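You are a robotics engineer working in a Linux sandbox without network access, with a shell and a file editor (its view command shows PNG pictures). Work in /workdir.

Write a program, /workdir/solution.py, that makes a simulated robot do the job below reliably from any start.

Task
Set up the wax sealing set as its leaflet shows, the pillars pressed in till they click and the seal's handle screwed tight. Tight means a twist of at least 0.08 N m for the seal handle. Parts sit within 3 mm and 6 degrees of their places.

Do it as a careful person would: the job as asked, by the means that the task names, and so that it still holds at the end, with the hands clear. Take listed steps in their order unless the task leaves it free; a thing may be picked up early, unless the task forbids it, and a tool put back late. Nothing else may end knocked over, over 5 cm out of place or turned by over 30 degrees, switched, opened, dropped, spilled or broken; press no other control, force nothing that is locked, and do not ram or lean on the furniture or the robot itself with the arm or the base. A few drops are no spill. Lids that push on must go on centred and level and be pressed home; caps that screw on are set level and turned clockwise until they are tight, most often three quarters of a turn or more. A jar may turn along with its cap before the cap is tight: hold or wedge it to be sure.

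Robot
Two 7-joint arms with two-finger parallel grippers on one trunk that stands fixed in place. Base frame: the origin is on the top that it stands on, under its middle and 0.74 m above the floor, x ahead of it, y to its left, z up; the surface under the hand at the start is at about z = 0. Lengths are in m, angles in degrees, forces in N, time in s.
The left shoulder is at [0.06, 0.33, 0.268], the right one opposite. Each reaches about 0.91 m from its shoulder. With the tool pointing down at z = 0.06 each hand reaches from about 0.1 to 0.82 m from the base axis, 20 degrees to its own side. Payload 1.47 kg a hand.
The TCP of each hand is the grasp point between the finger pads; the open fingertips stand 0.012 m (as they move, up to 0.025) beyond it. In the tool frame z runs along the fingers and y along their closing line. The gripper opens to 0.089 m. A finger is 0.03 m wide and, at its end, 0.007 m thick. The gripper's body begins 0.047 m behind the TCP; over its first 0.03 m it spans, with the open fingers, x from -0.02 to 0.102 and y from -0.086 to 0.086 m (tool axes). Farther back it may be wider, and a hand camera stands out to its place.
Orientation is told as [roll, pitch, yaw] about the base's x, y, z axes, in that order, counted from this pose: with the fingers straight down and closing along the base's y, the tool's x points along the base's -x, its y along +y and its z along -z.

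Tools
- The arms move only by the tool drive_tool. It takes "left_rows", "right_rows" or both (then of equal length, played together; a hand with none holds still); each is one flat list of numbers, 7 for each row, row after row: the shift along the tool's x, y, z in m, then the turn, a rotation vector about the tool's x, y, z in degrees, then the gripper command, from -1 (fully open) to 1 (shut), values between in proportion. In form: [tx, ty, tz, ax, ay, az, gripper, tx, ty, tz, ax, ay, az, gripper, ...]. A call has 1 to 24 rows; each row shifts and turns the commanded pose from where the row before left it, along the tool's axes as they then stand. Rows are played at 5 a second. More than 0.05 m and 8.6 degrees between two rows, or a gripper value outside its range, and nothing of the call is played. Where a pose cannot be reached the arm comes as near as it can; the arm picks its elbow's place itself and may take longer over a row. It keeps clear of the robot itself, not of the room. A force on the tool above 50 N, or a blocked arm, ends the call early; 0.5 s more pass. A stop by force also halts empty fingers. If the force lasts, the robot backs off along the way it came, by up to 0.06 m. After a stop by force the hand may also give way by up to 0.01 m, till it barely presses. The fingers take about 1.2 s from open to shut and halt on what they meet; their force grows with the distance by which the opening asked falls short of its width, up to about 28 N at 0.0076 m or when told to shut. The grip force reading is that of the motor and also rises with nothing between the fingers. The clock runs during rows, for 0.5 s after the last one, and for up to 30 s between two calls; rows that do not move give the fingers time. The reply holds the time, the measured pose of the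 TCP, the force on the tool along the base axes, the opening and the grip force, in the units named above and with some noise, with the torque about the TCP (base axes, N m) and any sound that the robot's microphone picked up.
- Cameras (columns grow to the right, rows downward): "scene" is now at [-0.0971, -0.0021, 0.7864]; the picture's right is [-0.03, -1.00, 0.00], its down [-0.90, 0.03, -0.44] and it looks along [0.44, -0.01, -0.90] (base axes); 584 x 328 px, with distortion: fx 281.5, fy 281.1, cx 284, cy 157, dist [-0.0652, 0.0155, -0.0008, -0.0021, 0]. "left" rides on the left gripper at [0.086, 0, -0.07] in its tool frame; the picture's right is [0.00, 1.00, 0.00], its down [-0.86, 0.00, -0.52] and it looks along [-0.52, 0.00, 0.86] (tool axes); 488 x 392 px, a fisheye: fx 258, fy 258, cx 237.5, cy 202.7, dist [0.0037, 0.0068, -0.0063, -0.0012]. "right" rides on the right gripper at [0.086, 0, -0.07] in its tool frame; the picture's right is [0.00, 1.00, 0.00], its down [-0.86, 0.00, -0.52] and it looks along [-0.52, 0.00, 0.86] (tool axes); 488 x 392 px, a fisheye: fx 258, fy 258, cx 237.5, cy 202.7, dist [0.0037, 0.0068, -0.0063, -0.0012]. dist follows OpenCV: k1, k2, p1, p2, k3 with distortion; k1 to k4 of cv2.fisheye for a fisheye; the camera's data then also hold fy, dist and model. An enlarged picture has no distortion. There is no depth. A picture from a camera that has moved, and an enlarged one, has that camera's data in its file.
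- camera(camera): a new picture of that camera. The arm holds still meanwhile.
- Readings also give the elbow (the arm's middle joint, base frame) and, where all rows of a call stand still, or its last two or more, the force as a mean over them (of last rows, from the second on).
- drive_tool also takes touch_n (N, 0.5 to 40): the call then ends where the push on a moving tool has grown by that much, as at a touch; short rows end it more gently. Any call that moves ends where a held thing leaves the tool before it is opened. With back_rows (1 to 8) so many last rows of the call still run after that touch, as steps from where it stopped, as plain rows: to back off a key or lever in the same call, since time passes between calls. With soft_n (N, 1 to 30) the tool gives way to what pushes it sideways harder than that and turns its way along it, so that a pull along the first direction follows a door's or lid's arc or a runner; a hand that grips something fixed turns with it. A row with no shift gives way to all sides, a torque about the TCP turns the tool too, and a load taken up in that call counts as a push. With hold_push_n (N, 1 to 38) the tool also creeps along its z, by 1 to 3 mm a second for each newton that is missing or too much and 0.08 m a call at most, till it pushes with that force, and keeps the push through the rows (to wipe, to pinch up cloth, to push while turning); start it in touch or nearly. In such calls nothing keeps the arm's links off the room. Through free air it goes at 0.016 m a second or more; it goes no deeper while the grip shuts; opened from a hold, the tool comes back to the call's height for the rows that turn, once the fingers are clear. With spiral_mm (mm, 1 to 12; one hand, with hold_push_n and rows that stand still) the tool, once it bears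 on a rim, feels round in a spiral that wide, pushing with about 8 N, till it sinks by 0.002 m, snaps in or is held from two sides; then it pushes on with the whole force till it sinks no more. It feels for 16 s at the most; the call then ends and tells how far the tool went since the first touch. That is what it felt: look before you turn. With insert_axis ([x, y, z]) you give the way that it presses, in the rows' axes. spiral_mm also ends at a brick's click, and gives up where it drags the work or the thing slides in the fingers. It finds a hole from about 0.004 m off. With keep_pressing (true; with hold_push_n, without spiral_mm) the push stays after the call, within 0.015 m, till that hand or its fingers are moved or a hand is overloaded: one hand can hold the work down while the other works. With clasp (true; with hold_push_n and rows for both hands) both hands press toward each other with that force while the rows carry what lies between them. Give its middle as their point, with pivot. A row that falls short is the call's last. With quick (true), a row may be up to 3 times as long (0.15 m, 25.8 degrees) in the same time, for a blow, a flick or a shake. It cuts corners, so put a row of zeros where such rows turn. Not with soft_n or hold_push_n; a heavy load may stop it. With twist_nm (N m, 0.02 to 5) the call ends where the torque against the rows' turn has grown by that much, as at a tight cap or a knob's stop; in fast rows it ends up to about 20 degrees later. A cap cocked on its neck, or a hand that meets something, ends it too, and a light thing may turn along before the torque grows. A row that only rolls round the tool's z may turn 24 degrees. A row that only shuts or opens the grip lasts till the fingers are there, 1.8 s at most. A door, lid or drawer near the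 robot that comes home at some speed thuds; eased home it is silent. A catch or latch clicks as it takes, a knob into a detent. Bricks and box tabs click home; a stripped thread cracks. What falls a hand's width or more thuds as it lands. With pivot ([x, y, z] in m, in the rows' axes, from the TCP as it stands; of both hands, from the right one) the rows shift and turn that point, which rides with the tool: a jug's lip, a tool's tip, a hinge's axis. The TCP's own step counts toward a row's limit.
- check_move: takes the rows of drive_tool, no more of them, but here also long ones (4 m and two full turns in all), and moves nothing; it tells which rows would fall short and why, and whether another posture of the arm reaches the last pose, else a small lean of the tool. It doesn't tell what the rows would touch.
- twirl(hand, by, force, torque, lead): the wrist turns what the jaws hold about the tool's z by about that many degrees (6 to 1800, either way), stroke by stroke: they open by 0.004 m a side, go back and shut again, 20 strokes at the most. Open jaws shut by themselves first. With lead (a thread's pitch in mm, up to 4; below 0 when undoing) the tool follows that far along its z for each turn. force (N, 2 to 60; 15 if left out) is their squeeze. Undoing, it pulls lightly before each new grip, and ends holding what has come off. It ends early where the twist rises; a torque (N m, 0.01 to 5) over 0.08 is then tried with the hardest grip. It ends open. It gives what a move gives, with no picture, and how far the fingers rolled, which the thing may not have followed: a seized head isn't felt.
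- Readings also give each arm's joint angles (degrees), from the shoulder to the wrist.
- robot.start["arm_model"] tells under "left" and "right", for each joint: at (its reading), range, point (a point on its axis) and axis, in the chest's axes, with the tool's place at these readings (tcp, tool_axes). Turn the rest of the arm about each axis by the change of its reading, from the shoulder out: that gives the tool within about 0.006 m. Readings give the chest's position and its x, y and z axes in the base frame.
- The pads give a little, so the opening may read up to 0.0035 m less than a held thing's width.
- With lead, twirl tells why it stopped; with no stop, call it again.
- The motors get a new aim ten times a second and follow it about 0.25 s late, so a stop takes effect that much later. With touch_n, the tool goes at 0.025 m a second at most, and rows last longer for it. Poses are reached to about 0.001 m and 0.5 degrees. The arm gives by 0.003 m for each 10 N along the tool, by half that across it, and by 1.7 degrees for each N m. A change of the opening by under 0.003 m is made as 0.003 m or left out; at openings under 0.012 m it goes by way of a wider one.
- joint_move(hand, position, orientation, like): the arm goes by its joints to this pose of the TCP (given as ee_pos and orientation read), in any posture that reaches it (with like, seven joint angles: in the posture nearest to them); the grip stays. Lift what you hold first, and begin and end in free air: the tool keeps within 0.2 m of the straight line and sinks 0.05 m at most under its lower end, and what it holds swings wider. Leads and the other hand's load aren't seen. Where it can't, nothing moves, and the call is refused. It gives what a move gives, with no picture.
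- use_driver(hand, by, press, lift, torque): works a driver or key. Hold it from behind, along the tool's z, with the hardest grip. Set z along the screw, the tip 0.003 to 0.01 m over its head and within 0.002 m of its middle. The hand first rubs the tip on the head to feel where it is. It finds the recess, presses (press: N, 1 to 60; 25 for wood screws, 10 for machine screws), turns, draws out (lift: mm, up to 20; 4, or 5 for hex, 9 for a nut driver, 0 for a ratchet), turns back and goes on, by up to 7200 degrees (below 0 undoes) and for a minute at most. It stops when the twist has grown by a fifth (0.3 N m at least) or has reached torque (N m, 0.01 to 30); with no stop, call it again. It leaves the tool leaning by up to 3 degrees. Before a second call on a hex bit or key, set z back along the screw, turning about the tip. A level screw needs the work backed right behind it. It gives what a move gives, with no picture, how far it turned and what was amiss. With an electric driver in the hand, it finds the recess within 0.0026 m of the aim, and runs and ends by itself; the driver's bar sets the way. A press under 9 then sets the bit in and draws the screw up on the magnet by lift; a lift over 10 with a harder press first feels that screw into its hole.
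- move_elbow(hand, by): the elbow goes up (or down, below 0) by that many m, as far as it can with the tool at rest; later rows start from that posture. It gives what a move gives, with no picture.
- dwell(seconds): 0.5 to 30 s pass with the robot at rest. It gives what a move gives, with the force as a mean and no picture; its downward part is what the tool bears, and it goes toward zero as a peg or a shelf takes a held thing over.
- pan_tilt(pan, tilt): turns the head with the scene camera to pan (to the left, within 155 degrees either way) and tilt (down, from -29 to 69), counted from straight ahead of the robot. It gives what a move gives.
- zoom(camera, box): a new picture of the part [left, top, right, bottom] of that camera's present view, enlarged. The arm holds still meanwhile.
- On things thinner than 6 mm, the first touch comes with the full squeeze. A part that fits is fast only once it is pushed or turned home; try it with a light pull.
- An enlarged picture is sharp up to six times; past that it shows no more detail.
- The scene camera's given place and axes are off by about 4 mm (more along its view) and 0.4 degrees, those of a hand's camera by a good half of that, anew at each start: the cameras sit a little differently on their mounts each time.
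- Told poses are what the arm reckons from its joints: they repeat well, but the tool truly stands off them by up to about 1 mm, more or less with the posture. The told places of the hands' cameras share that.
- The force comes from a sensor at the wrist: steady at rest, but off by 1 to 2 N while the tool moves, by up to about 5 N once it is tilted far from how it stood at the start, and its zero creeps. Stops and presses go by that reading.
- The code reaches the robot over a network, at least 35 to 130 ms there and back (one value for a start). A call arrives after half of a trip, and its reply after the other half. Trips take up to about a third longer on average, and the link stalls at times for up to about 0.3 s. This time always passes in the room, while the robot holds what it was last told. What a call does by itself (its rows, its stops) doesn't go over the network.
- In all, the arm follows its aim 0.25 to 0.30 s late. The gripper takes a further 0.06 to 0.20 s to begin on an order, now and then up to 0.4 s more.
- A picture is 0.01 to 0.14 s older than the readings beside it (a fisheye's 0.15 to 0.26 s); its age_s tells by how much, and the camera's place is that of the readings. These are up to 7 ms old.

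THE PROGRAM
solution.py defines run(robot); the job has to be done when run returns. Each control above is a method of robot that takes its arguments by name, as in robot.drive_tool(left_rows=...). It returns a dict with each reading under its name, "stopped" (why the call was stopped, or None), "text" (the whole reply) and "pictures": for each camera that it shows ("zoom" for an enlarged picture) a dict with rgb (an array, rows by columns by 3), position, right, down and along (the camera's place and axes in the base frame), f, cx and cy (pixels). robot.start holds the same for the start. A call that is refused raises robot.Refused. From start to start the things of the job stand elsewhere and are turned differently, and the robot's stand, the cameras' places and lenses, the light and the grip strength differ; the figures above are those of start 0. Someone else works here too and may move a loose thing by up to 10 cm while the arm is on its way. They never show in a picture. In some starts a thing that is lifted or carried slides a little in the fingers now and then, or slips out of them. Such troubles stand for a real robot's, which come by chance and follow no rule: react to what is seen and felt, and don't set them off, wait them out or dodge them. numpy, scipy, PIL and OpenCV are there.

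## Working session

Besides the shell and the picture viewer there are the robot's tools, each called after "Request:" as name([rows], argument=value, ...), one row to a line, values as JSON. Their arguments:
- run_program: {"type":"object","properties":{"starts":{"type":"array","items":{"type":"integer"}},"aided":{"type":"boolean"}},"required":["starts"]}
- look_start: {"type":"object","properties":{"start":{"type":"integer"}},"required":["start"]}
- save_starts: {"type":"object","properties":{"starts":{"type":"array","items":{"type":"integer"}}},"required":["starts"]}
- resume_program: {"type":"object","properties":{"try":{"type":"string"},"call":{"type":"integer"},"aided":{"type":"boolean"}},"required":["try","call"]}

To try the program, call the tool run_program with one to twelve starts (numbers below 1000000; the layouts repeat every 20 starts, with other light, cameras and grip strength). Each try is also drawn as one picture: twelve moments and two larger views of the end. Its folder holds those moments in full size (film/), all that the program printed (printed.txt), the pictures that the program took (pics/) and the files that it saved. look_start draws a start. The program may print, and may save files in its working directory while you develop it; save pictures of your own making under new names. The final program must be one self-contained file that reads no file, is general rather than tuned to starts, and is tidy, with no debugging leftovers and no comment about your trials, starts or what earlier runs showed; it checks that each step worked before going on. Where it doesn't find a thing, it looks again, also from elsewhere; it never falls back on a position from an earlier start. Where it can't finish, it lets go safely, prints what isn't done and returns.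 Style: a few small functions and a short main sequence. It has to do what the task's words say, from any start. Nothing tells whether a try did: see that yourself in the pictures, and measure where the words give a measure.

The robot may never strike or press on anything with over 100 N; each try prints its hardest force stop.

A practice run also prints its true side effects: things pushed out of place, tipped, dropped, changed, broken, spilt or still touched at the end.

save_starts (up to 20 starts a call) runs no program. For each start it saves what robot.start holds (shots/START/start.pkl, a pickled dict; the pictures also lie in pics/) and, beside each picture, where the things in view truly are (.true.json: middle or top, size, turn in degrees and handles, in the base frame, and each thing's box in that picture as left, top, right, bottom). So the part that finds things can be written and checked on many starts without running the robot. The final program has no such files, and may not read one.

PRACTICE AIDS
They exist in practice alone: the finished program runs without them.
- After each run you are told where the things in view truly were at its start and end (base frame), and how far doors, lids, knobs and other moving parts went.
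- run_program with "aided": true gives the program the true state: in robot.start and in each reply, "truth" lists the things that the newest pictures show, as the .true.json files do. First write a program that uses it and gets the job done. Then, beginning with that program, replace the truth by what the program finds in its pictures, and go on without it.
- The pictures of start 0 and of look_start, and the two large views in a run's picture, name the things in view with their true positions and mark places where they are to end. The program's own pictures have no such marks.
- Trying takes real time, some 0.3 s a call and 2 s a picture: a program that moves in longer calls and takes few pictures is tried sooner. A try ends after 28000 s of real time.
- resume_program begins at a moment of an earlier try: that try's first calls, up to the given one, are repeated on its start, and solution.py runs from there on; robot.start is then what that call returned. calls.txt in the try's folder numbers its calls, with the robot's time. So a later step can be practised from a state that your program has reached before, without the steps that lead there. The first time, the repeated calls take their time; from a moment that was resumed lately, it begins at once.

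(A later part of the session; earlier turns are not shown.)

```bash
cd /workdir; wc -l src/*; cat src/a_geom.py src/b_arm.py; cat dev/help.py dev/off.py dev/build.sh dev/ed.py dev/lg.sh dev/last.py
```

```text
   80 src/a_geom.py
  161 src/b_arm.py
  128 src/c_shapes.py
  162 src/d_vision.py
  151 src/e_rig.py
  211 src/f_parts.py
  121 src/g_job.py
  229 src/h_main.py
 1243 total
import re
from contextlib import suppress
from dataclasses import dataclass
from functools import cache
from itertools import chain, islice, product

import cv2
import numpy as np
from scipy.spatial import ConvexHull
from scipy.spatial.transform import Rotation

X, Y, Z = np.eye(3)
DOWN = np.diag([-1.0, 1.0, -1.0])
RANDOM = np.random.default_rng(0)


class Trouble(Exception):
    """A step did not work out."""


# ---------------------------------------------------------------- geometry

def unit(v):
    return v / max(np.linalg.norm(v), 1e-12)


def spin(axis, degrees):
    return cv2.Rodrigues(unit(np.asarray(axis, float)) * np.radians(degrees))[0]


def pose(p=(0, 0, 0), R=np.eye(3)):
    T = np.eye(4)
    T[:3, :3], T[:3, 3] = R, p
    return T


def turn(axis, degrees):
    return pose(R=spin(axis, degrees))


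def inverse(T):
    return pose(-T[:3, :3].T @ T[:3, 3], T[:3, :3].T)


def apply(T, points):
    return np.asarray(points) @ T[:3, :3].T + T[:3, 3]


def shifted(T, by):
    return pose(T[:3, 3] + by, T[:3, :3])


def rotvec(R):
    return Rotation.from_matrix(R).as_rotvec()


def angle(a, b):
    return np.degrees(np.arctan2(np.linalg.norm(np.cross(a, b)), a @ b))


def swing(a, b):
    """The least rotation that takes direction a to direction b."""
    return spin(np.cross(a, b) + 1e-12 * X, angle(a, b))


def upright(p, yaw):
    """A tool pose with the fingers down; at yaw 0 its camera is on the robot's side."""
    return pose(p, spin(Z, yaw) @ DOWN)


def line(start, goal, step, roll_near=0.0):
    """Poses on the straight way to the goal; of the ways to roll there, the one nearest to roll_near."""
    lean = rotvec(swing(start[:3, 2], goal[:3, 2]))
    roll = np.degrees(rotvec(start[:3, :3].T @ cv2.Rodrigues(-lean)[0] @ goal[:3, :3])[2])
    roll += 360 * round((roll_near - roll) / 360)
    shift = goal[:3, 3] - start[:3, 3]
    n = int(max(np.linalg.norm(shift) / step, (abs(roll) + np.degrees(np.linalg.norm(lean))) / 8)) + 1
    return [pose(start[:3, 3] + s * shift, cv2.Rodrigues(s * lean)[0] @ start[:3, :3] @ spin(Z, s * roll))
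            for s in np.arange(1, n + 1) / n]


# ---------------------------------------------------------------- arms

ELBOW_OUT = 0.385
OPEN = 0.089


class Arm:
    """One arm: its kinematics, and moves that keep the elbow up and in."""

    def __init__(self, rig, side):
        self.rig, self.side, self.grip = rig, side, -1.0
        self.sign = 1 if side == "left" else -1
        start = rig.robot.start
        model = start["arm_model"][side]
        chest = pose(start["chest position"], np.transpose(start["chest axes"]))
        self.q0, self.limits = np.array(model["at"]), np.array(model["range"])
        self.points = apply(chest, model["point"])
        self.axes = np.array([unit(chest[:3, :3] @ a) for a in model["axis"]])
        self.tool0 = chest @ pose(model["tcp"], Rotation.from_matrix(np.transpose(model["tool_axes"])).as_matrix())
        self.load = None          # the part in the fingers, and its pose in the tool's frame
        self.source = None        # the tool's pose when it took that part
        self.span = 0.0           # the part's width between the fingers

    def read(self, name):
        return np.array(self.rig.last[f"{self.side}_{name}"], float)

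    @property
    def tool(self):
        R = Rotation.from_euler("xyz", self.read("orientation"), degrees=True).as_matrix()
        return pose(self.read("ee_pos"), R @ DOWN)

    @property
    def shape(self):
        return hand_shape(round(1000 * float(self.read("grip_width"))))

    def forward(self, q):
        """Tool pose, and a point and the axis of each joint."""
        R, t, points, axes = np.eye(3), np.zeros(3), [], []
        for point, axis, change in zip(self.points, self.axes, np.radians(q - self.q0)):
            points.append(R @ point + t)
            axes.append(R @ axis)
            R = R @ cv2.Rodrigues(axis * change)[0]
            t = points[-1] - R @ point
        return pose(t, R) @ self.tool0, np.array(points), np.array(axes)

    def follow(self, q, goal, rounds, free=np.ones(7)):
        """The least motion of the free joints to the goal, as the controller does it, and what is left over."""
        for _ in range(rounds):
            T, points, axes = self.forward(q)
            error = np.r_[goal[:3, 3] - T[:3, 3], cv2.Rodrigues(goal[:3, :3] @ T[:3, :3].T)[0].ravel()]
            if np.linalg.norm(error) < 3e-4:
                break
            J = np.vstack([np.cross(axes, T[:3, 3] - points).T, axes.T]) * free
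            step = J.T @ np.linalg.solve(J @ J.T + 1e-5 * np.eye(6), error)
            q = q + np.degrees(step / max(1.0, np.abs(step).max() / 0.4))
        return q, np.linalg.norm(error)

    def slack(self, q):
        """Degrees left to the nearest joint limit; an elbow that stands out to the side counts alike."""
        elbow = self.forward(q)[1][3]
        return min((q - self.limits[:, 0]).min(), (self.limits[:, 1] - q).min(),
                   500 * (ELBOW_OUT - self.sign * elbow[1]))

    def strain(self, point):
        """How far a point lies from the ring in which the arm works best."""
        return abs(np.hypot(*(point - self.points[0])[:2]) - 0.42)

    def posture(self, goal):
        """Joint angles for a tool pose, or None where it is out of reach."""
        wrist = goal[:3, 3] - 0.2 * goal[:3, 2] - self.points[1]
        q = np.array([np.degrees(np.arctan2(wrist[1], wrist[0])) * self.axes[0, 2], -10, 0, 125, 0, 60, 0.0])
        now = self.forward(q)[0][:3, :3]
        left = (swing(now[:, 2], goal[:3, 2]) @ now).T @ goal[:3, :3]
        q[6] = np.degrees(np.arctan2(left[1, 0], left[0, 0])) * (self.axes[6] @ self.tool0[:3, 2])
        for q[2] in (0, 15, 30, 45):
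            q, error = self.follow(q, goal, 14, np.arange(7) != 2)
            if error > 1e-3 or self.sign * self.forward(q)[1][3, 1] < ELBOW_OUT - 0.03:
                break
        q[6] = (q[6] + 180) % 360 - 180
        return q if error < 1e-3 and self.slack(q) > 2 else None

    def play(self, path, **options):
        """Drives through the poses, one row each."""
        rows, last = [], self.tool
        for T in path:
            step = inverse(last) @ T
            rows += [*step[:3, 3], *np.degrees(rotvec(step[:3, :3])), self.grip]
            last = T
        return self.rig.call("drive_tool", **{f"{self.side}_rows": [float(v) for v in rows]}, **options)

    def rest(self, rows=1, **options):
        return self.play([self.tool] * rows, **options)

    def drive(self, path):
        """Drives through the poses unhindered, and comes to rest."""
        for i in range(0, len(path), 22):
            if self.play(path[i:i + 22] + 2 * path[i:i + 22][-1:])["stopped"]:
                raise Trouble(f"the {self.side} hand was stopped: {self.rig.last['stopped']}")

    def slide(self, goal, step=0.03, within=0.001):
        """A straight move that has to get there."""
        for _ in range(2):
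            if np.linalg.norm(self.tool[:3, 3] - goal[:3, 3]) > within or angle(self.tool[:3, 0], goal[:3, 0]) > 1:
                self.drive(line(self.tool, goal, step))
        if np.linalg.norm(self.tool[:3, 3] - goal[:3, 3]) > 0.003 or angle(self.tool[:3, 2], goal[:3, 2]) > 3:
            raise Trouble(f"the {self.side} hand fell short of {goal[:3, 3].round(3)}")

    def creep(self, goal, force, step=0.001):
        """A slow, straight move that ends at a touch; tells whether it did."""
        path = line(self.tool, goal, step)
        for i in range(0, len(path), 24):
            if self.play(path[i:i + 24], touch_n=force)["stopped"]:
                return True
        return False

    def route(self, start, goal):
        """The straight way to a reachable goal, with the wrist turning the way that its range allows."""
        roll = (self.posture(goal)[6] - self.read("joint angles")[6]) * (self.axes[6] @ self.tool0[:3, 2])
        return line(start, goal, 0.035, roll)

    def rearrange(self, goal, clear):
        """Goes by the joints into the preferred posture, as high above the goal as the swing needs to be clear."""
        for lift in np.outer((0, 0.02, 0.04, 0.07, 0.1, 0.15), Z):
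            start, end = self.follow(self.read("joint angles"), shifted(self.tool, lift), 10)[0], self.posture(shifted(goal, lift))
            if end is not None and all(clear(self.forward(q)[0]) for q in np.linspace(start, end, 16)):
                self.slide(shifted(self.tool, lift), within=0.003)
                angles = Rotation.from_matrix(goal[:3, :3] @ DOWN).as_euler("xyz", degrees=True)
                self.rig.call("joint_move", hand=self.side, position=(goal[:3, 3] + lift).tolist(),
                              orientation=angles.tolist(), like=end.tolist())
                return
        raise Trouble(f"the {self.side} arm has no room to change its posture")

    def sweep(self, goal, clear):
        """A long move in free air: straight as far as the joints allow it, else by the joints."""
        for _ in range(8):
            q, path, good = self.read("joint angles"), self.route(self.tool, goal), 0
            for T in path:
                q, best = self.follow(q, T, 3)[0], self.posture(T)
                if self.slack(q) < 1 or best is not None and (abs(q[2] - best[2]) > 28 or self.slack(q) < min(8, self.slack(best) - 3)):
                    break
                good += 1
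            self.drive(path[:good])
            if good == len(path):
                break
            self.rearrange(next(T for T in path[good:] if self.posture(T) is not None), clear)
        self.slide(goal, within=0.003)

    def jaws(self, width):
        """Sets the opening; 0 squeezes."""
        if self.grip != 1 - 2 * width / OPEN:
            self.grip = 1 - 2 * width / OPEN
            self.rest()

    def holds(self):
        return self.span - 0.004 < self.read("grip_width") < self.span + 0.002

    def withdraw(self, opening):
        self.jaws(opening)
        self.slide(self.tool @ pose(-0.035 * Z), step=0.01, within=0.003)



import pickle, time
def save(pic,name): pickle.dump(pic,open(name+'.pkl','wb'))
def mm(T): return (T[:3,3]*1000).round(1)
def deg(T): return np.degrees(rotvec(T[:3,:3])).round(1)
LOG=[]; CALLS=[0]
def note(*a): open('log.txt','a').write(f'[{CALLS[0]}] '+' '.join(str(x) for x in a)+'\n')
def truth(rig,name): return [t for t in rig.robot.start['truth'] if t['name']==name]
_call=Rig.call
def call(self,name,**o):
    CALLS[0]+=1
    r=_call(self,name,**o)
    h=re.findall(r'^heard: .*',r['text'],re.M)
    if h: note('HEARD',h,name)
    if r.get('stopped') and 'changed by as much' not in r['stopped']: note('STOP',name,r['stopped'][:200])
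    return r
Rig.call=call
SHAPES={k:v for k,v in globals().items() if isinstance(v,Shape)}
def checkpoint(g,tag):
    names={id(v):k for k,v in SHAPES.items()}
    pickle.dump(dict(things={k:(names[id(s)],T) for k,(s,T) in g.things.items()},mounts=g.mounts,tints=g.tints,head=g.head,fast=g.fast,placed=[p.name for p in g.placed],start=g.robot.start,
        arms=[(a.grip,a.load and (a.load[0].name,a.load[1])) for a in g.arms],calls=CALLS[0]),open(f'ck_{CALLS[0]}.pkl','wb'))
    note('CHECKPOINT',tag,g.last['time_s'],'cpu',round(time.process_time()))
def restore(robot,path):
    D=pickle.load(open(path,'rb')); now=robot.start; robot.start=D['start']; g=Rig(robot); g.last=now if 'left_ee_pos' in now else robot.dwell(seconds=0.5)
    g.things={k:(SHAPES[s],T) for k,(s,T) in D['things'].items()}; g.mounts,g.tints,g.head,g.fast=D['mounts'],D['tints'],D['head'],D['fast']; CALLS[0]=D['calls']; g.placed=[p for p in PARTS if p.name in D['placed']]
    for a,(grip,load) in zip(g.arms,D['arms']):
        a.grip=grip; a.load=load and (next(p for p in PARTS if p.name==load[0]),load[1])
    return g
def say(arm,tag):
    L=arm.rig.last; h=arm.side
    note(' ',tag,L['time_s'],'z',L[h+'_ee_pos'],'w',L[h+'_grip_width'],'F',L[h+'_wrist_force'],'M',L[h+'_ft_torque'],(L['stopped'] or '')[:90])
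import sys,json,pickle,glob,time,numpy as np
sys.path.insert(0,'/workdir')
import solution as S
from solution import *
from PIL import Image
S.note=lambda *a:None
def pic(path):
    d=json.load(open(path[:-4]+'.json')); d={k:(np.array(v) if isinstance(v,list) else v) for k,v in d.items()}
    d['rgb']=np.array(Image.open(path).convert('RGB')); return d
def truths(s):
    out={}
    for f in glob.glob(f'/workdir/shots/{s%20}/pics/*.true.json'):
        for t in json.load(open(f))['things']: out[t['name'],tuple(t['centre'])]=t
    return list(out.values())
def tr(s,name): return [t for t in truths(s) if name in t['name']]
#!/bin/bash
cd /workdir; cat src/[a-h]_*.py dev/help.py "$@" > solution.py; python3 -c "import ast;ast.parse(open('solution.py').read())"
def sub(p,pairs):
    p='/workdir/src/'+p; s=open(p).read()
    for a,b in pairs:
        assert s.count(a)==1,(p,a,s.count(a))
        s=s.replace(a,b)
    open(p,'w').write(s)
def between(p,a,b,new):
    p='/workdir/src/'+p; s=open(p).read(); i=s.index(a); j=s.index(b,i) if b else len(s)
    open(p,'w').write(s[:i]+new+s[j:])
#!/bin/bash
# compact log
grep -v "gripped\|CHECKPOINT\|HEARD.*snap\|STOP.*it sank\|STOP twirl" /workdir/runs/$1/log.txt | sed 's/  */ /g; s/\[ /[/g; s/ \]/]/g; s/stopped in row [0-9]* //' | cut -c1-${2:-130} | awk '{ if ($2=="fit"||$2=="TROUBLE"||$2=="bearings") printf "\n%s", $0; else {$1=""; printf " |%s", $0} }'; echo
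import sys,glob
from PIL import Image
run=sys.argv[1]; a=int(sys.argv[2]); b=int(sys.argv[3]) if len(sys.argv)>3 else None
f=sorted(glob.glob(f'/workdir/runs/{run}/pics/*.png'))[a:b]; print([x[-13:] for x in f])
ims=[Image.open(x).convert('RGB') for x in f]
n=min(len(ims),4); S=400
o=Image.new('RGB',(n*S,S*((len(ims)+n-1)//n)))
for k,i in enumerate(ims):
    i.thumbnail((S,S)); o.paste(i,(k%n*S,k//n*S))
o.save('/tmp/a.png')
```

```bash
cd /workdir; cat src/c_shapes.py src/d_vision.py src/e_rig.py
```

```text
# ---------------------------------------------------------------- shapes (given in mm, kept in m)

# Bounds on redness log(R/G), on log(R/G) + log(B/G), and on log brightness over the picture's median.
COLOURS = {"brass": ((-0.08, -2, -2), (0.6, -0.38, 2)), "red": ((0.36, 0.15, -2), (0.85, 0.75, -0.1)),
           "wax": ((0.4, 0.45, -2), (2, 2, 2)), "walnut": ((0.12, -0.07, -2), (0.4, 0.2, -0.1)),
           "slate": ((-0.12, -0.1, -1.4), (0.08, 0.12, -0.2)), "white": ((-0.04, -0.13, 0.04), (0.11, 0.1, 2)),
           "green": ((-0.14, -0.35, -0.7), (0.04, -0.04, 0.5)), "pale": ((-0.06, -0.13, -0.35), (0.08, 0.15, 2))}


def box(xs, ys, zs):
    return np.array(list(product(xs, ys, zs))) / 1000


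def lathe(*profile, at=(0, 0), sides=32):
    """Points of a convex body turned about z from (radius, height) pairs."""
    turns = np.arange(sides) * 2 * np.pi / sides
    return np.array([(at[0] + r * np.cos(t), at[1] + r * np.sin(t), z) for r, z in profile for t in turns]) / 1000


def creases(points, spacing):
    """Samples along the edges of a convex body: place, step along the edge, and the normals on both sides."""
    hull, samples = ConvexHull(points), []
    normals = hull.equations[:, :3]
    for i, (triangle, others) in enumerate(zip(hull.simplices, hull.neighbors)):
        for k, j in enumerate(others):
            if j > i and normals[i] @ normals[j] < 0.9999:
                a, b = points[np.delete(triangle, k)]
                n = max(1, round(np.linalg.norm(b - a) / spacing))
                samples += [(a + (b - a) * (s + 0.5) / n, (b - a) / n, normals[i], normals[j]) for s in range(n)]
    return np.array(samples)


class Shape:
    """A thing made of convex pieces, some of a known colour, with the mouths of holes on its top."""

    def __init__(self, pieces, mouths=(), spacing=0.001):
        self.pieces, self.corners = pieces, np.vstack([points for _, points in pieces])
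        self.middle = (self.corners.min(0) + self.corners.max(0)) / 2
        self.radius = np.linalg.norm(self.corners - self.middle, axis=1).max()
        planes = [np.unique(ConvexHull(points).equations.round(7), axis=0) for _, points in pieces]
        self.planes, self.starts = np.vstack(planes), np.cumsum([0] + [len(p) for p in planes[:-1]])
        samples = [creases(points, spacing) for _, points in pieces]
        inside, around, inset = [], [], max(0.0015, 0.03 * self.radius)
        for (colour, points), edges in zip(pieces, samples):
            for p, _, left, right in RANDOM.choice(edges, 32 if colour else 0):
                centre, half, out = points.mean(0), np.ptp(points, axis=0) / 2, unit(left + right)
                inside.append((*centre + (p - centre) * np.maximum(0.6, 1 - inset / half), list(COLOURS).index(colour)))
                if self.distance((p + 4 * inset * out)[None])[0] > 1.5 * inset:
                    around.append((*p + 4 * inset * out, inside[-1][3], *out))
        self.inside, self.around = np.array(inside), np.array(around)
        for mouth in mouths:
            edge = creases(np.vstack([mouth, mouth.mean(0) - Z]), spacing)
            samples.append([(p, step, Z, 0 * Z) for p, step, _, _ in edge if abs(step[2]) < 1e-9])
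        self.points, self.tangents, self.left, self.right = np.transpose(np.concatenate(samples), (1, 0, 2))
        self.sharp = (self.left * self.right).sum(1) < 0.5

    def distance(self, points):
        """At least how far each point lies outside the shape."""
        heights = points @ self.planes[:, :3].T + self.planes[:, 3]
        return np.maximum.reduceat(heights, self.starts, axis=1).min(1)

    def hides(self, points, eye, margin):
        """Which of the points lie behind the shape, grown by the margin."""
        near = points @ self.planes[:, :3].T + self.planes[:, 3] - margin
        far = self.planes[:, :3] @ eye + self.planes[:, 3] - margin
        crossing = near / (near - far + 1e-12)
        enter = np.maximum.reduceat(np.where(near > 0, np.where(far > 0, 2, crossing), 0), self.starts, axis=1)
        leave = np.minimum.reduceat(np.where((near <= 0) & (far > 0), crossing, 1), self.starts, axis=1)
        return (enter < leave).any(1)

    def outline(self, eye):
        """Points and tangents of the edges that an eye sees."""
        sight = eye - self.points
        left, right = (self.left * sight).sum(1) > 0, (self.right * sight).sum(1) > 0
        seen = np.flatnonzero((left != right) | (left & self.sharp))
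        seen = seen[~self.hides(self.points[seen], eye, -1e-4)]
        return self.points[seen], self.tangents[seen]


WELL, POCKET = np.array([-34, 0]), np.array([58, 0])
HOLES = [np.array([x, y]) for x in (-32, 32) for y in (-19, 19)]
SHEET = np.vstack([box((-210, 210), (0, 2), (0,)), box((-210, 210), (143, 145), (265,))])

SLATE = Shape([("slate", box((-88, 88), (-45, 45), (0, 20)))],
              [lathe((19.7, 20), at=WELL), box(POCKET[0] + np.array([-12.5, 12.5]), (-12.5, 12.5), (20,))]
              + [lathe((3.6, 20), at=WELL + hole) for hole in HOLES], spacing=0.003)
TEA_LIGHT = Shape([(None, lathe((19, 0), (19, 15.7))), ("white", lathe((18, 14), (18, 15)))])
PILLAR = Shape([("brass", lathe((6, 6), (6, 56))), (None, lathe((2.7, 0), (3.5, 0.8), (3.5, 61.2), (2.7, 62)))])
PLATE = Shape([("walnut", box((-42, 42), (-28, 28), (0, 8)))],
              [lathe((15.2, 8))] + [lathe((4, 8), at=hole) for hole in HOLES], spacing=0.002)
SPOON = Shape([(None, lathe((8, 0), (13, 11))), ("brass", lathe((18.5, 11), (18.5, 12.5))),
               ("wax", lathe((13.5, 12), (13.5, 12.7))), ("brass", box((17, 50), (-2.8, 2.8), (11.2, 13))),
               ("walnut", lathe((3.7, 48), (6.1, 54.5), (6.1, 94), (3.7, 97.5), at=(-13, 0)) @ spin(Y, -90))])
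DIE = Shape([("brass", box((-12, 12), (-12, 12), (0, 13.5))), (None, lathe((2.5, 13.5), (2.5, 22), (1.5, 23)))])
HANDLE = Shape([("brass", lathe((7.5, 0), (7.5, 12))), ("red", lathe((7.5, 12), (6, 22))),
                ("red", lathe((6, 22), (12.2, 41), (12.5, 58.5), (6.3, 66)))])

BOARD = Shape([("green", box((-310, 310), (-120, 120), (0, 8)))], spacing=0.005)
HOLDERS = Shape([(None, box((-291, -114), (45, 75), (8, 24))), (None, box((135, 195), (35, 85), (8, 24))),
                 (None, box((-268, -200), (-66, -14), (8, 15.5))),
                 (None, lathe((2.5, 8), (2.5, 17), at=(240, -40), sides=8))], spacing=0.003)
LEAFLET = Shape([("pale", SHEET), (None, np.vstack([SHEET, box((-210, 210), (193,), (0,))]))], spacing=0.008)
TABLE = Shape([(None, box((-1500, 1500), (-1500, 1500), (-500, 0)))], spacing=1)
TRUNK = Shape([("white", lathe(*profile, at=(60, y), sides=12)) for y in (-330, 330)
               for profile in (((62, 0), (62, 22)), ((45, 0), (70, 200), (70, 340)))]
              + [(None, box((-130, 20), (-45, 45), (0, 700)))], spacing=1)


def tip_reach(width):
    """How far the fingertips stand beyond the TCP at this opening."""
    return np.sqrt(0.055 ** 2 - (width / 2 - 0.009) ** 2) - 0.0299


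@cache
def hand_shape(width_mm):
    """The hand in its tool frame, and a cloud of points all over it and its camera."""
    w, tip = width_mm / 2, 1000 * tip_reach(width_mm / 1000)
    blocks = [((-22, 22), (-50, 50), (-80, -46)), ((-56, 38), (-50, 56), (-190, -80)), ((-45, 45), (-45, 45), (-290, -190))]
    for s in (-1, 1):
        blocks += [((-15.5, 15.5), (s * w, s * (w + 7)), (tip - 40, tip)), ((-8, 8), (s * w, s * (w + 43)), (-80, tip - 55)),
                   ((-8, 8), (s * (w + 7), s * (w + 14)), (tip - 40, tip - 8)),
                   ((-17, 17), (s * (w + 1), s * (w + 20)), (-46, tip - 38))]
    shape = Shape([("slate", box(*block)) for block in blocks], spacing=1)
    shape.cloud = np.vstack([box(*[np.linspace(a, b, int(abs(b - a) / (5 - min(block[2]) / 10)) + 2) for a, b in block])
                             for block in blocks + [((70, 102), (-16, 16), (-95, -58))]])
    return shape


# ---------------------------------------------------------------- seeing

FREE = (0.02, 0.02, 0.02, 60, 60, 60)
LEVEL = (0.02, 0.02, 0.0003, 0.05, 0.05, 30)
FIXED = (1e-6,) * 6
MOUNT = (0.003, 0.003, 0.003, 0.4, 0.4, 0.4)


def hidden(points, eye, screens):
    """Which of the points an eye can't see for the screens, a list of shapes with their poses."""
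    covered, sight = np.zeros(len(points), bool), points.mean(0) - eye
    for shape, T in screens:
        way = apply(T, shape.middle) - eye
        miss = np.linalg.norm(way - sight * np.clip(way @ sight / (sight @ sight), 0, 1))
        if miss < shape.radius + np.linalg.norm(np.ptp(points, axis=0)):
            covered |= shape.hides(apply(inverse(T), points), apply(inverse(T), eye), 0.0012)
    return covered


def camera_pose(picture):
    axes = np.column_stack([picture[name] for name in ("right", "down", "along")])
    return pose(picture["position"], Rotation.from_matrix(axes).as_matrix())


class View:
    """An enlarged picture, with the pose of its camera and the things that may stand in the way."""

    def __init__(self, picture, mount, tint, screens):
        self.told, self.screens = camera_pose(picture), screens
        self.camera = self.told @ mount
        self.f, self.centre = picture["f"], np.array([picture["cx"], picture["cy"]])
        self.rgb = cv2.GaussianBlur((picture["rgb"] / tint).astype(np.float32), (0, 0), 0.8)
        self.size = np.array(self.rgb.shape[1::-1])
        light = np.log(self.rgb + 4)
        red, green, blue = light.transpose(2, 0, 1)
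        traits = np.dstack([red - green, red + blue - 2 * green, light.mean(2) - np.median(light.mean(2))])
        self.colours = np.array([np.clip(0.5 + np.minimum(traits - low, high - traits) / (0.05, 0.06, 0.15), 0, 1).min(2)
                                 for low, high in COLOURS.values()], np.float32)
        self.colours[:, [0, -1]] = self.colours[:, :, [0, -1]] = 0
        for shape, T in screens:
            self.discount(shape, T)

    def discount(self, shape, T):
        """Blanks the colours that a known thing accounts for; a pale one may bear print of any colour."""
        for colour, points in shape.pieces:
            points = apply(T, points)
            points = points[(points - self.camera[:3, 3]) @ self.camera[:3, 2] > 0.02]
            for name, found in zip(COLOURS, self.colours):
                if len(points) and colour in (name, "pale"):
                    cv2.fillConvexPoly(found, cv2.convexHull(self.pixels(points).astype(np.int32)), 0)

    def pixels(self, points):
        local = (points - self.camera[:3, 3]) @ self.camera[:3, :3]
        return self.f * local[..., :2] / local[..., 2:] + self.centre

    def sample(self, pixels):
        return cv2.remap(self.rgb, pixels.astype(np.float32), None, cv2.INTER_LINEAR, borderValue=(np.nan,) * 3)

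    def likeness(self, shape, turns, middles):
        """For many poses of the shape at once, how well its colours show within its outline and end there."""
        def lookup(probes):
            pixels = self.pixels(middles[:, None] + (probes[:, :3] - shape.middle) @ turns.transpose(0, 2, 1))
            x, y = np.clip(pixels + 0.5, 0, self.size - 1).astype(int).transpose(2, 0, 1)
            return self.colours[probes[:, 3].astype(int), y, x]
        sight = np.einsum("nij,ni->nj", turns, middles - self.camera[:3, 3])
        edge_on = (1 - (sight @ shape.around[:, 4:].T) ** 2 / (sight ** 2).sum(1, keepdims=True)) ** 3
        return np.maximum(0, lookup(shape.inside).mean(1) - (lookup(shape.around) * edge_on).sum(1) / edge_on.sum(1))

    def guesses(self, shape, rests, count=4000):
        """Random poses like one of the rests, each of which puts one of the shape's colours on a pixel that has it."""
        probes, rests, rays = RANDOM.choice(shape.inside, count), RANDOM.choice(rests, count), np.ones((count, 3))
        turns = Rotation.from_rotvec(RANDOM.uniform(0, 2 * np.pi, (count, 1)) * Z).as_matrix() @ rests[:, :3, :3]
        heights = (rests[:, 2, :3] * probes[:, :3]).sum(1) + rests[:, 2, 3]
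        for kind in np.unique(probes[:, 3]):
            pixels = np.vstack([np.argwhere(self.colours[int(kind)] > 0.5)[:, ::-1], self.centre])
            rays[probes[:, 3] == kind, :2] = (RANDOM.choice(pixels, (probes[:, 3] == kind).sum()) - self.centre) / self.f
        eye, rays = self.camera[:3, 3], rays @ self.camera[:3, :3].T
        hits = eye + rays * ((heights - eye[2]) / rays[:, 2])[:, None]
        return turns, hits - np.einsum("nij,nj->ni", turns, probes[:, :3] - shape.middle)

    def edges(self, shape, T, reach):
        """For the shape's visible edge points: the way across the edge, how far that way (m)
        the picture has an edge within the reach, how clear that is, and the point's share of the outline."""
        eye = self.camera[:3, 3]
        points, tangents = shape.outline(apply(inverse(T), eye))
        points, tangents = apply(T, points), tangents @ T[:3, :3].T
        pixels, across = self.pixels(points), np.cross(points - eye, tangents)
        length = np.linalg.norm(across, axis=1)
        seen = ((pixels > 4) & (pixels < self.size - 5)).all(1) & (length > 0) & ~hidden(points, eye, self.screens)
        if not seen.any():
            return np.zeros((0, 3)), np.zeros((0, 3)), *np.zeros((3, 0))
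        points, pixels, across = points[seen], pixels[seen], across[seen] / length[seen, None]
        normal = across @ self.camera[:3, :2]
        gain = self.f / np.abs((points - eye) @ self.camera[:3, 2]) / np.linalg.norm(normal, axis=1)
        normal /= np.linalg.norm(normal, axis=1, keepdims=True)
        stride = max(1.0, reach * gain.mean() / 14)
        n = int(reach * gain.mean() / stride) + 3
        steps = np.arange(-n, n + 1) * stride
        scan, side = pixels[:, None] + steps[:, None] * normal[:, None], 1.5 * stride * normal[:, None, ::-1] * [1, -1]
        profile = sum(self.sample(scan + k * side) for k in (-1, 0, 1)) / 3
        slope = np.nan_to_num(np.linalg.norm(profile[:, 2:] - profile[:, :-2], axis=2))
        before, here, after = slope[:, :-2], slope[:, 1:-1], slope[:, 2:]
        contrast = here / (np.nan_to_num(profile[:, 2:-2].mean(2)) + 40)
        peak = (here >= before) & (here > after)
        clear = peak * contrast ** 2 / (contrast ** 2 + 0.1 ** 2)
        between = peak * (after - before) / (2 * np.abs(2 * here - before - after) + 1e-6)
        offset = (steps[2:-2] + stride * between) / gain[:, None]
        best = np.arange(len(points)), np.argmax(clear * np.exp(-(offset / reach) ** 2), axis=1)
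        return points, across, offset[best], clear[best], length[seen] / max(length[seen].sum(), 0.4 * length.sum())


def fit(shape, views, T, doubt=FREE, reach=0.004, axes=np.eye(3), mount_doubt=()):
    """Moves a shape until its edges lie on those of the views. doubt (m, degrees, about the axes) ties it to where
    it began; with mount_doubt the views' camera mount is fitted too. Gives the pose and the part of its edges seen."""
    sigma = (np.reshape(doubt + mount_doubt, (-1, 6)) * ([1] * 3 + [np.pi / 180] * 3)).ravel()
    moved = np.zeros(len(sigma))
    fine = max(0.0005, *(np.linalg.norm(T[:3, 3] - view.camera[:3, 3]) / view.f for view in views))
    for span in np.maximum(fine, np.geomspace(reach, 0.8 * fine, 8)):
        middle, rows, gaps, weights = apply(T, shape.middle), [], [], []
        for view in views:
            points, across, offset, clear, share = view.edges(shape, T, span)
            eye, R = view.camera[:3, 3], view.camera[:3, :3]
            rows.append(np.hstack([across @ axes, np.cross(points - middle, across) @ axes,
                                   -across @ R, -np.cross(points - eye, across) @ R])[:, :len(sigma)])
            gaps.append(offset)
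            weights.append(40 * clear * share)
        J, gaps, weights, step = np.vstack(rows), np.concatenate(gaps), np.concatenate(weights), moved * 0
        for scale in span * np.array([1, 0.6, 0.4, 0.3]):
            JW = J.T * weights / (1 + ((gaps - J @ step) / scale) ** 2) ** 2 / scale ** 2
            step = np.linalg.solve(JW @ J + np.diag(sigma ** -2), JW @ gaps - moved / sigma ** 2)
        moved += step
        R = cv2.Rodrigues(axes @ step[3:6])[0]
        T = pose(middle + axes @ step[:3] - R @ middle, R) @ T
        for view in views if mount_doubt else ():
            view.camera = view.camera @ pose(step[6:9], cv2.Rodrigues(step[9:])[0])
    found = [view.edges(shape, T, 2 * fine)[2:] for view in views]
    return T, np.mean([share @ (clear * np.exp(-(offset / fine) ** 2)) for offset, clear, share in found])


def best_fit(shape, views, starts, wobble, tries, **options):
    """The best of the fits begun at the starts, and at poses strewn around them by wobble (m, degrees)."""
    results = [fit(shape, views, T, **options) for T in starts]
    for i in range(tries):
        T, noise = starts[i % len(starts)], wobble * RANDOM.normal(size=6)
        middle, R = apply(T, shape.middle), cv2.Rodrigues(np.radians(noise[3:]))[0]
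        results.append(fit(shape, views, pose(middle + noise[:3] - R @ middle, R) @ T, **options))
    return max(results, key=lambda result: result[1])


def search(shape, views, rests, allowed, wobble):
    """The allowed pose at which the shape's colours fit the views best, and how well they do in the best view."""
    turns, middles = (np.concatenate(item) for item in zip(*[view.guesses(shape, rests) for view in views]))
    for scale in (1.5, 1, 1, 0.7, 0.5, 0.3, 0):
        merit = np.array([view.likeness(shape, turns, middles) for view in views]) * allowed(turns, middles)
        best = np.argsort(-(merit ** 3).sum(0))[:int(1 + 80 * scale)]
        parents = np.tile(best, 16)
        noise = scale * wobble * RANDOM.normal(size=(len(parents), 6)) * (np.arange(len(parents)) >= len(best))[:, None]
        turns = Rotation.from_rotvec(noise[:, 3:], degrees=True).as_matrix() @ turns[parents]
        middles = middles[parents] + noise[:, :3]
    return pose(middles[0] - turns[0] @ shape.middle, turns[0]), merit[:, best[0]].max()


# ---------------------------------------------------------------- the robot in its room

LENS = pose((0.086, 0, -0.07), np.column_stack([Y, unit(np.array([-0.854, 0, -0.52])), unit(np.array([-0.52, 0, 0.854]))]))


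def around(point, radius):
    return point + np.vstack([lathe((1000 * radius, 0), sides=8), np.outer([-0.5, 0.5], radius * Z)])


class Rig:
    """The robot, and what it knows of the things around it."""

    def __init__(self, robot):
        self.robot, self.last = robot, robot.start
        self.arms = [Arm(self, "left"), Arm(self, "right")]
        self.head = camera_pose(robot.start["pictures"]["scene"])
        self.mounts = {name: np.eye(4) for name in ("scene", "left", "right")}
        self.tints = {name: np.ones(3) for name in self.mounts}
        self.things = {"table": (TABLE, pose()), "trunk": (TRUNK, pose())}
        self.placed = []          # the parts that are done
        self.fast = False         # whether the part in work has clicked in or is screwed tight
        self.doubted = False      # whether the slate seems to have moved
        self.aim = None           # the arm that moved last, and where to
        self.shunned = []         # such aims as ended in trouble

    def call(self, name, **options):
        try:
            reply = getattr(self.robot, name)(**options)
        except self.robot.Refused as refusal:
            raise Trouble(f"{name} was refused: {refusal}") from refusal
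        if "left_ee_pos" in reply:
            self.last = reply
        for sound in re.findall(r"snap|click|pop", "".join(re.findall(r"^heard: .*", reply["text"], re.M))):
            self.fast = sound != "pop"
        return reply

    def place_of(self, name):
        return self.things[name][1]

    def other(self, arm):
        return self.arms[arm is self.arms[0]]

    def clearance(self, points, skip=(), least=0.06):
        """How far the points keep from all known things, if that is less than the given distance."""
        for name, (shape, T) in self.things.items():
            if name not in skip:
                local = apply(inverse(T), points)
                near = local[((local > shape.corners.min(0) - least) & (local < shape.corners.max(0) + least)).all(1)]
                least = min(least, shape.distance(near).min()) if len(near) else least
        return least

    def reaches(self, arm, T):
        """Whether the arm gets to this pose with ease, its wrist well off both shoulders."""
        wrist = T[:3, 3] - 0.22 * T[:3, 2]
        own, other = (np.hypot(*(wrist - each.points[0])[:2]) for each in (arm, self.other(arm)))
        if wrist[0] < 0.17 or own < 0.21 or other < 0.18:
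            return False
        if any(arm is who and np.abs((T - bad)[:3] * (1, 1, 1, 4)).max() < 0.2 for who, bad in self.shunned):
            return False
        q = arm.posture(T)
        return q is not None and arm.slack(q) > 5 and abs(q[6]) < 155

    def travel(self, arm, goal):
        """Up, across and down to the goal, no higher than the things on the way ask for."""
        cloud, start, self.aim = arm.shape.cloud, arm.tool, (arm, goal)
        if arm.load:
            cloud = np.vstack([cloud, apply(arm.load[1], arm.load[0].shape.points[::5])])

        def clear(T, margin=0.008):
            return apply(T, cloud)[:, 2].min() > margin + 0.03 and self.clearance(apply(T, cloud), (), 0.015) > margin

        for height in np.arange(min(start[2, 3], goal[2, 3]), 0.5, 0.015):
            up, over = (shifted(T, max(0, height - T[2, 3]) * Z) for T in (start, goal))
            if arm.posture(over) is not None and all(clear(T, 0.013) for T in [up] + arm.route(up, over)):
                break
        else:
            raise Trouble(f"no free way for the {arm.side} hand to {goal[:3, 3].round(3)}")
        arm.slide(up, within=0.003)
        arm.sweep(over, clear)
        arm.slide(goal)

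    def park(self, arm):
        home = upright((0.42, 0.38 * arm.sign, 0.40), 180)
        if np.linalg.norm(arm.tool[:3, 3] - home[:3, 3]) > 0.02:
            self.travel(arm, home)
        if not arm.load:
            arm.jaws(OPEN)

    def screens(self, subject):
        """What may hide a thing from a camera."""
        things = {name: thing for name, thing in self.things.items() if name not in ("table", "board")}
        things.update({arm.load[0].name: (arm.load[0].shape, arm.tool @ arm.load[1]) for arm in self.arms if arm.load})
        return [thing for name, thing in things.items() if name != subject]

    def picture(self, camera, points, subject=None):
        """An enlarged picture that holds the points."""
        lens = self.robot.start["pictures"][camera]
        local = apply(inverse(self.head if camera == "scene" else self.arms[camera == "right"].tool @ LENS), points)
        off = np.linalg.norm(local[:, :2], axis=1, keepdims=True) + 1e-9
        spread = off / local[:, 2:] if camera == "scene" else np.arctan2(off, local[:, 2:])
        size = np.array(lens["rgb"].shape[1::-1])
        pixels = np.clip(lens["f"] * local[:, :2] / off * spread + [lens["cx"], lens["cy"]], 0, size)
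        middle, half = (pixels.max(0) + pixels.min(0)) / 2, np.maximum(np.ptp(pixels, axis=0) / 2, 36)
        corners = np.clip(np.r_[middle - half, middle + half], 0, np.tile(size, 2))
        picture = self.call("zoom", camera=camera, box=[int(v) for v in corners])["pictures"]["zoom"]
        hands = [(arm.shape, arm.tool) for arm in self.arms]
        return View(picture, self.mounts[camera], self.tints[camera], self.screens(subject) + hands)

    def viewpoint(self, arms, target, radius, subject, earlier):
        """A handy place from which a hand's camera sees the target, from a side unlike the earlier ones."""
        options, steps, hand, screens = [], (0, -0.06, 0.06, -0.12, 0.12), hand_shape(89), self.screens(subject)
        for (rank, arm), yaw in product(enumerate(arms), range(0, 360, 30)):
            R = upright(target, yaw)[:3, :3]
            effort = 0.6 * rank + 0.1 * np.linalg.norm(rotvec(arm.tool[:3, :3].T @ R))
            options += [(effort + 4 * np.hypot(x, y) + 6 * z, pose(target + (x, y, 0.09 + 0.6 * radius + z), R), arm)
                        for x, y, z in product(steps + (0.18,), steps, (0, 0.05, 0.1))]
        options.sort(key=lambda option: option[0])
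        for unseen, (_, T, arm) in product((0, 0.3, 1), options):
            eye, along = (T @ LENS)[:3, 3], (T @ LENS)[:3, 2]
            if (angle(target - eye, along) < 28 and angle(target - eye, -Z) < 42
                    and all(angle(target - eye, target - view.camera[:3, 3]) > 30 for view in earlier)
                    and not hidden(around(target, 0.7 * radius), eye, [(hand, T)]).any()
                    and hidden(around(target + 0.005 * Z, 0.1 * radius), eye, screens).mean() <= unseen
                    and self.clearance(apply(T, hand.cloud)) > 0.02 and self.reaches(arm, T)):
                return arm, T
        raise Trouble(f"no place to look at {target.round(3)} from")

    def look(self, arms, target, radius, subject, count):
        """Views of a spot from several sides, by the first of the arms that can."""
        views = []
        for _ in range(count):
            arm, T = self.viewpoint(arms, target, radius, subject, views)
            self.park(self.other(arm))
            self.travel(arm, T)
            arm.jaws(OPEN)
            views.append(self.picture(arm.side, around(target, radius), subject))
            arms = sorted(arms, key=lambda each: each is not arm)
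        return views

    def by_ease(self, point):
        """The arms, first the one to which the point is handier; one that is out already goes before."""
        return sorted(self.arms, key=lambda arm: arm.strain(point) + 0.05 * (arm.tool[2, 3] > 0.38))

    def survey(self):
        """Views of the whole top: two from the head, and one from each parked hand of what its shoulder hides."""
        for arm in self.arms:
            self.park(arm)
        return ([self.picture("scene", box((70, 480), ys, (10,))) for ys in ((-480, 20), (-60, 460))]
                + [self.picture(arm.side, box((100, 480), (140 * arm.sign, 580 * arm.sign), (10,))) for arm in self.arms])
```

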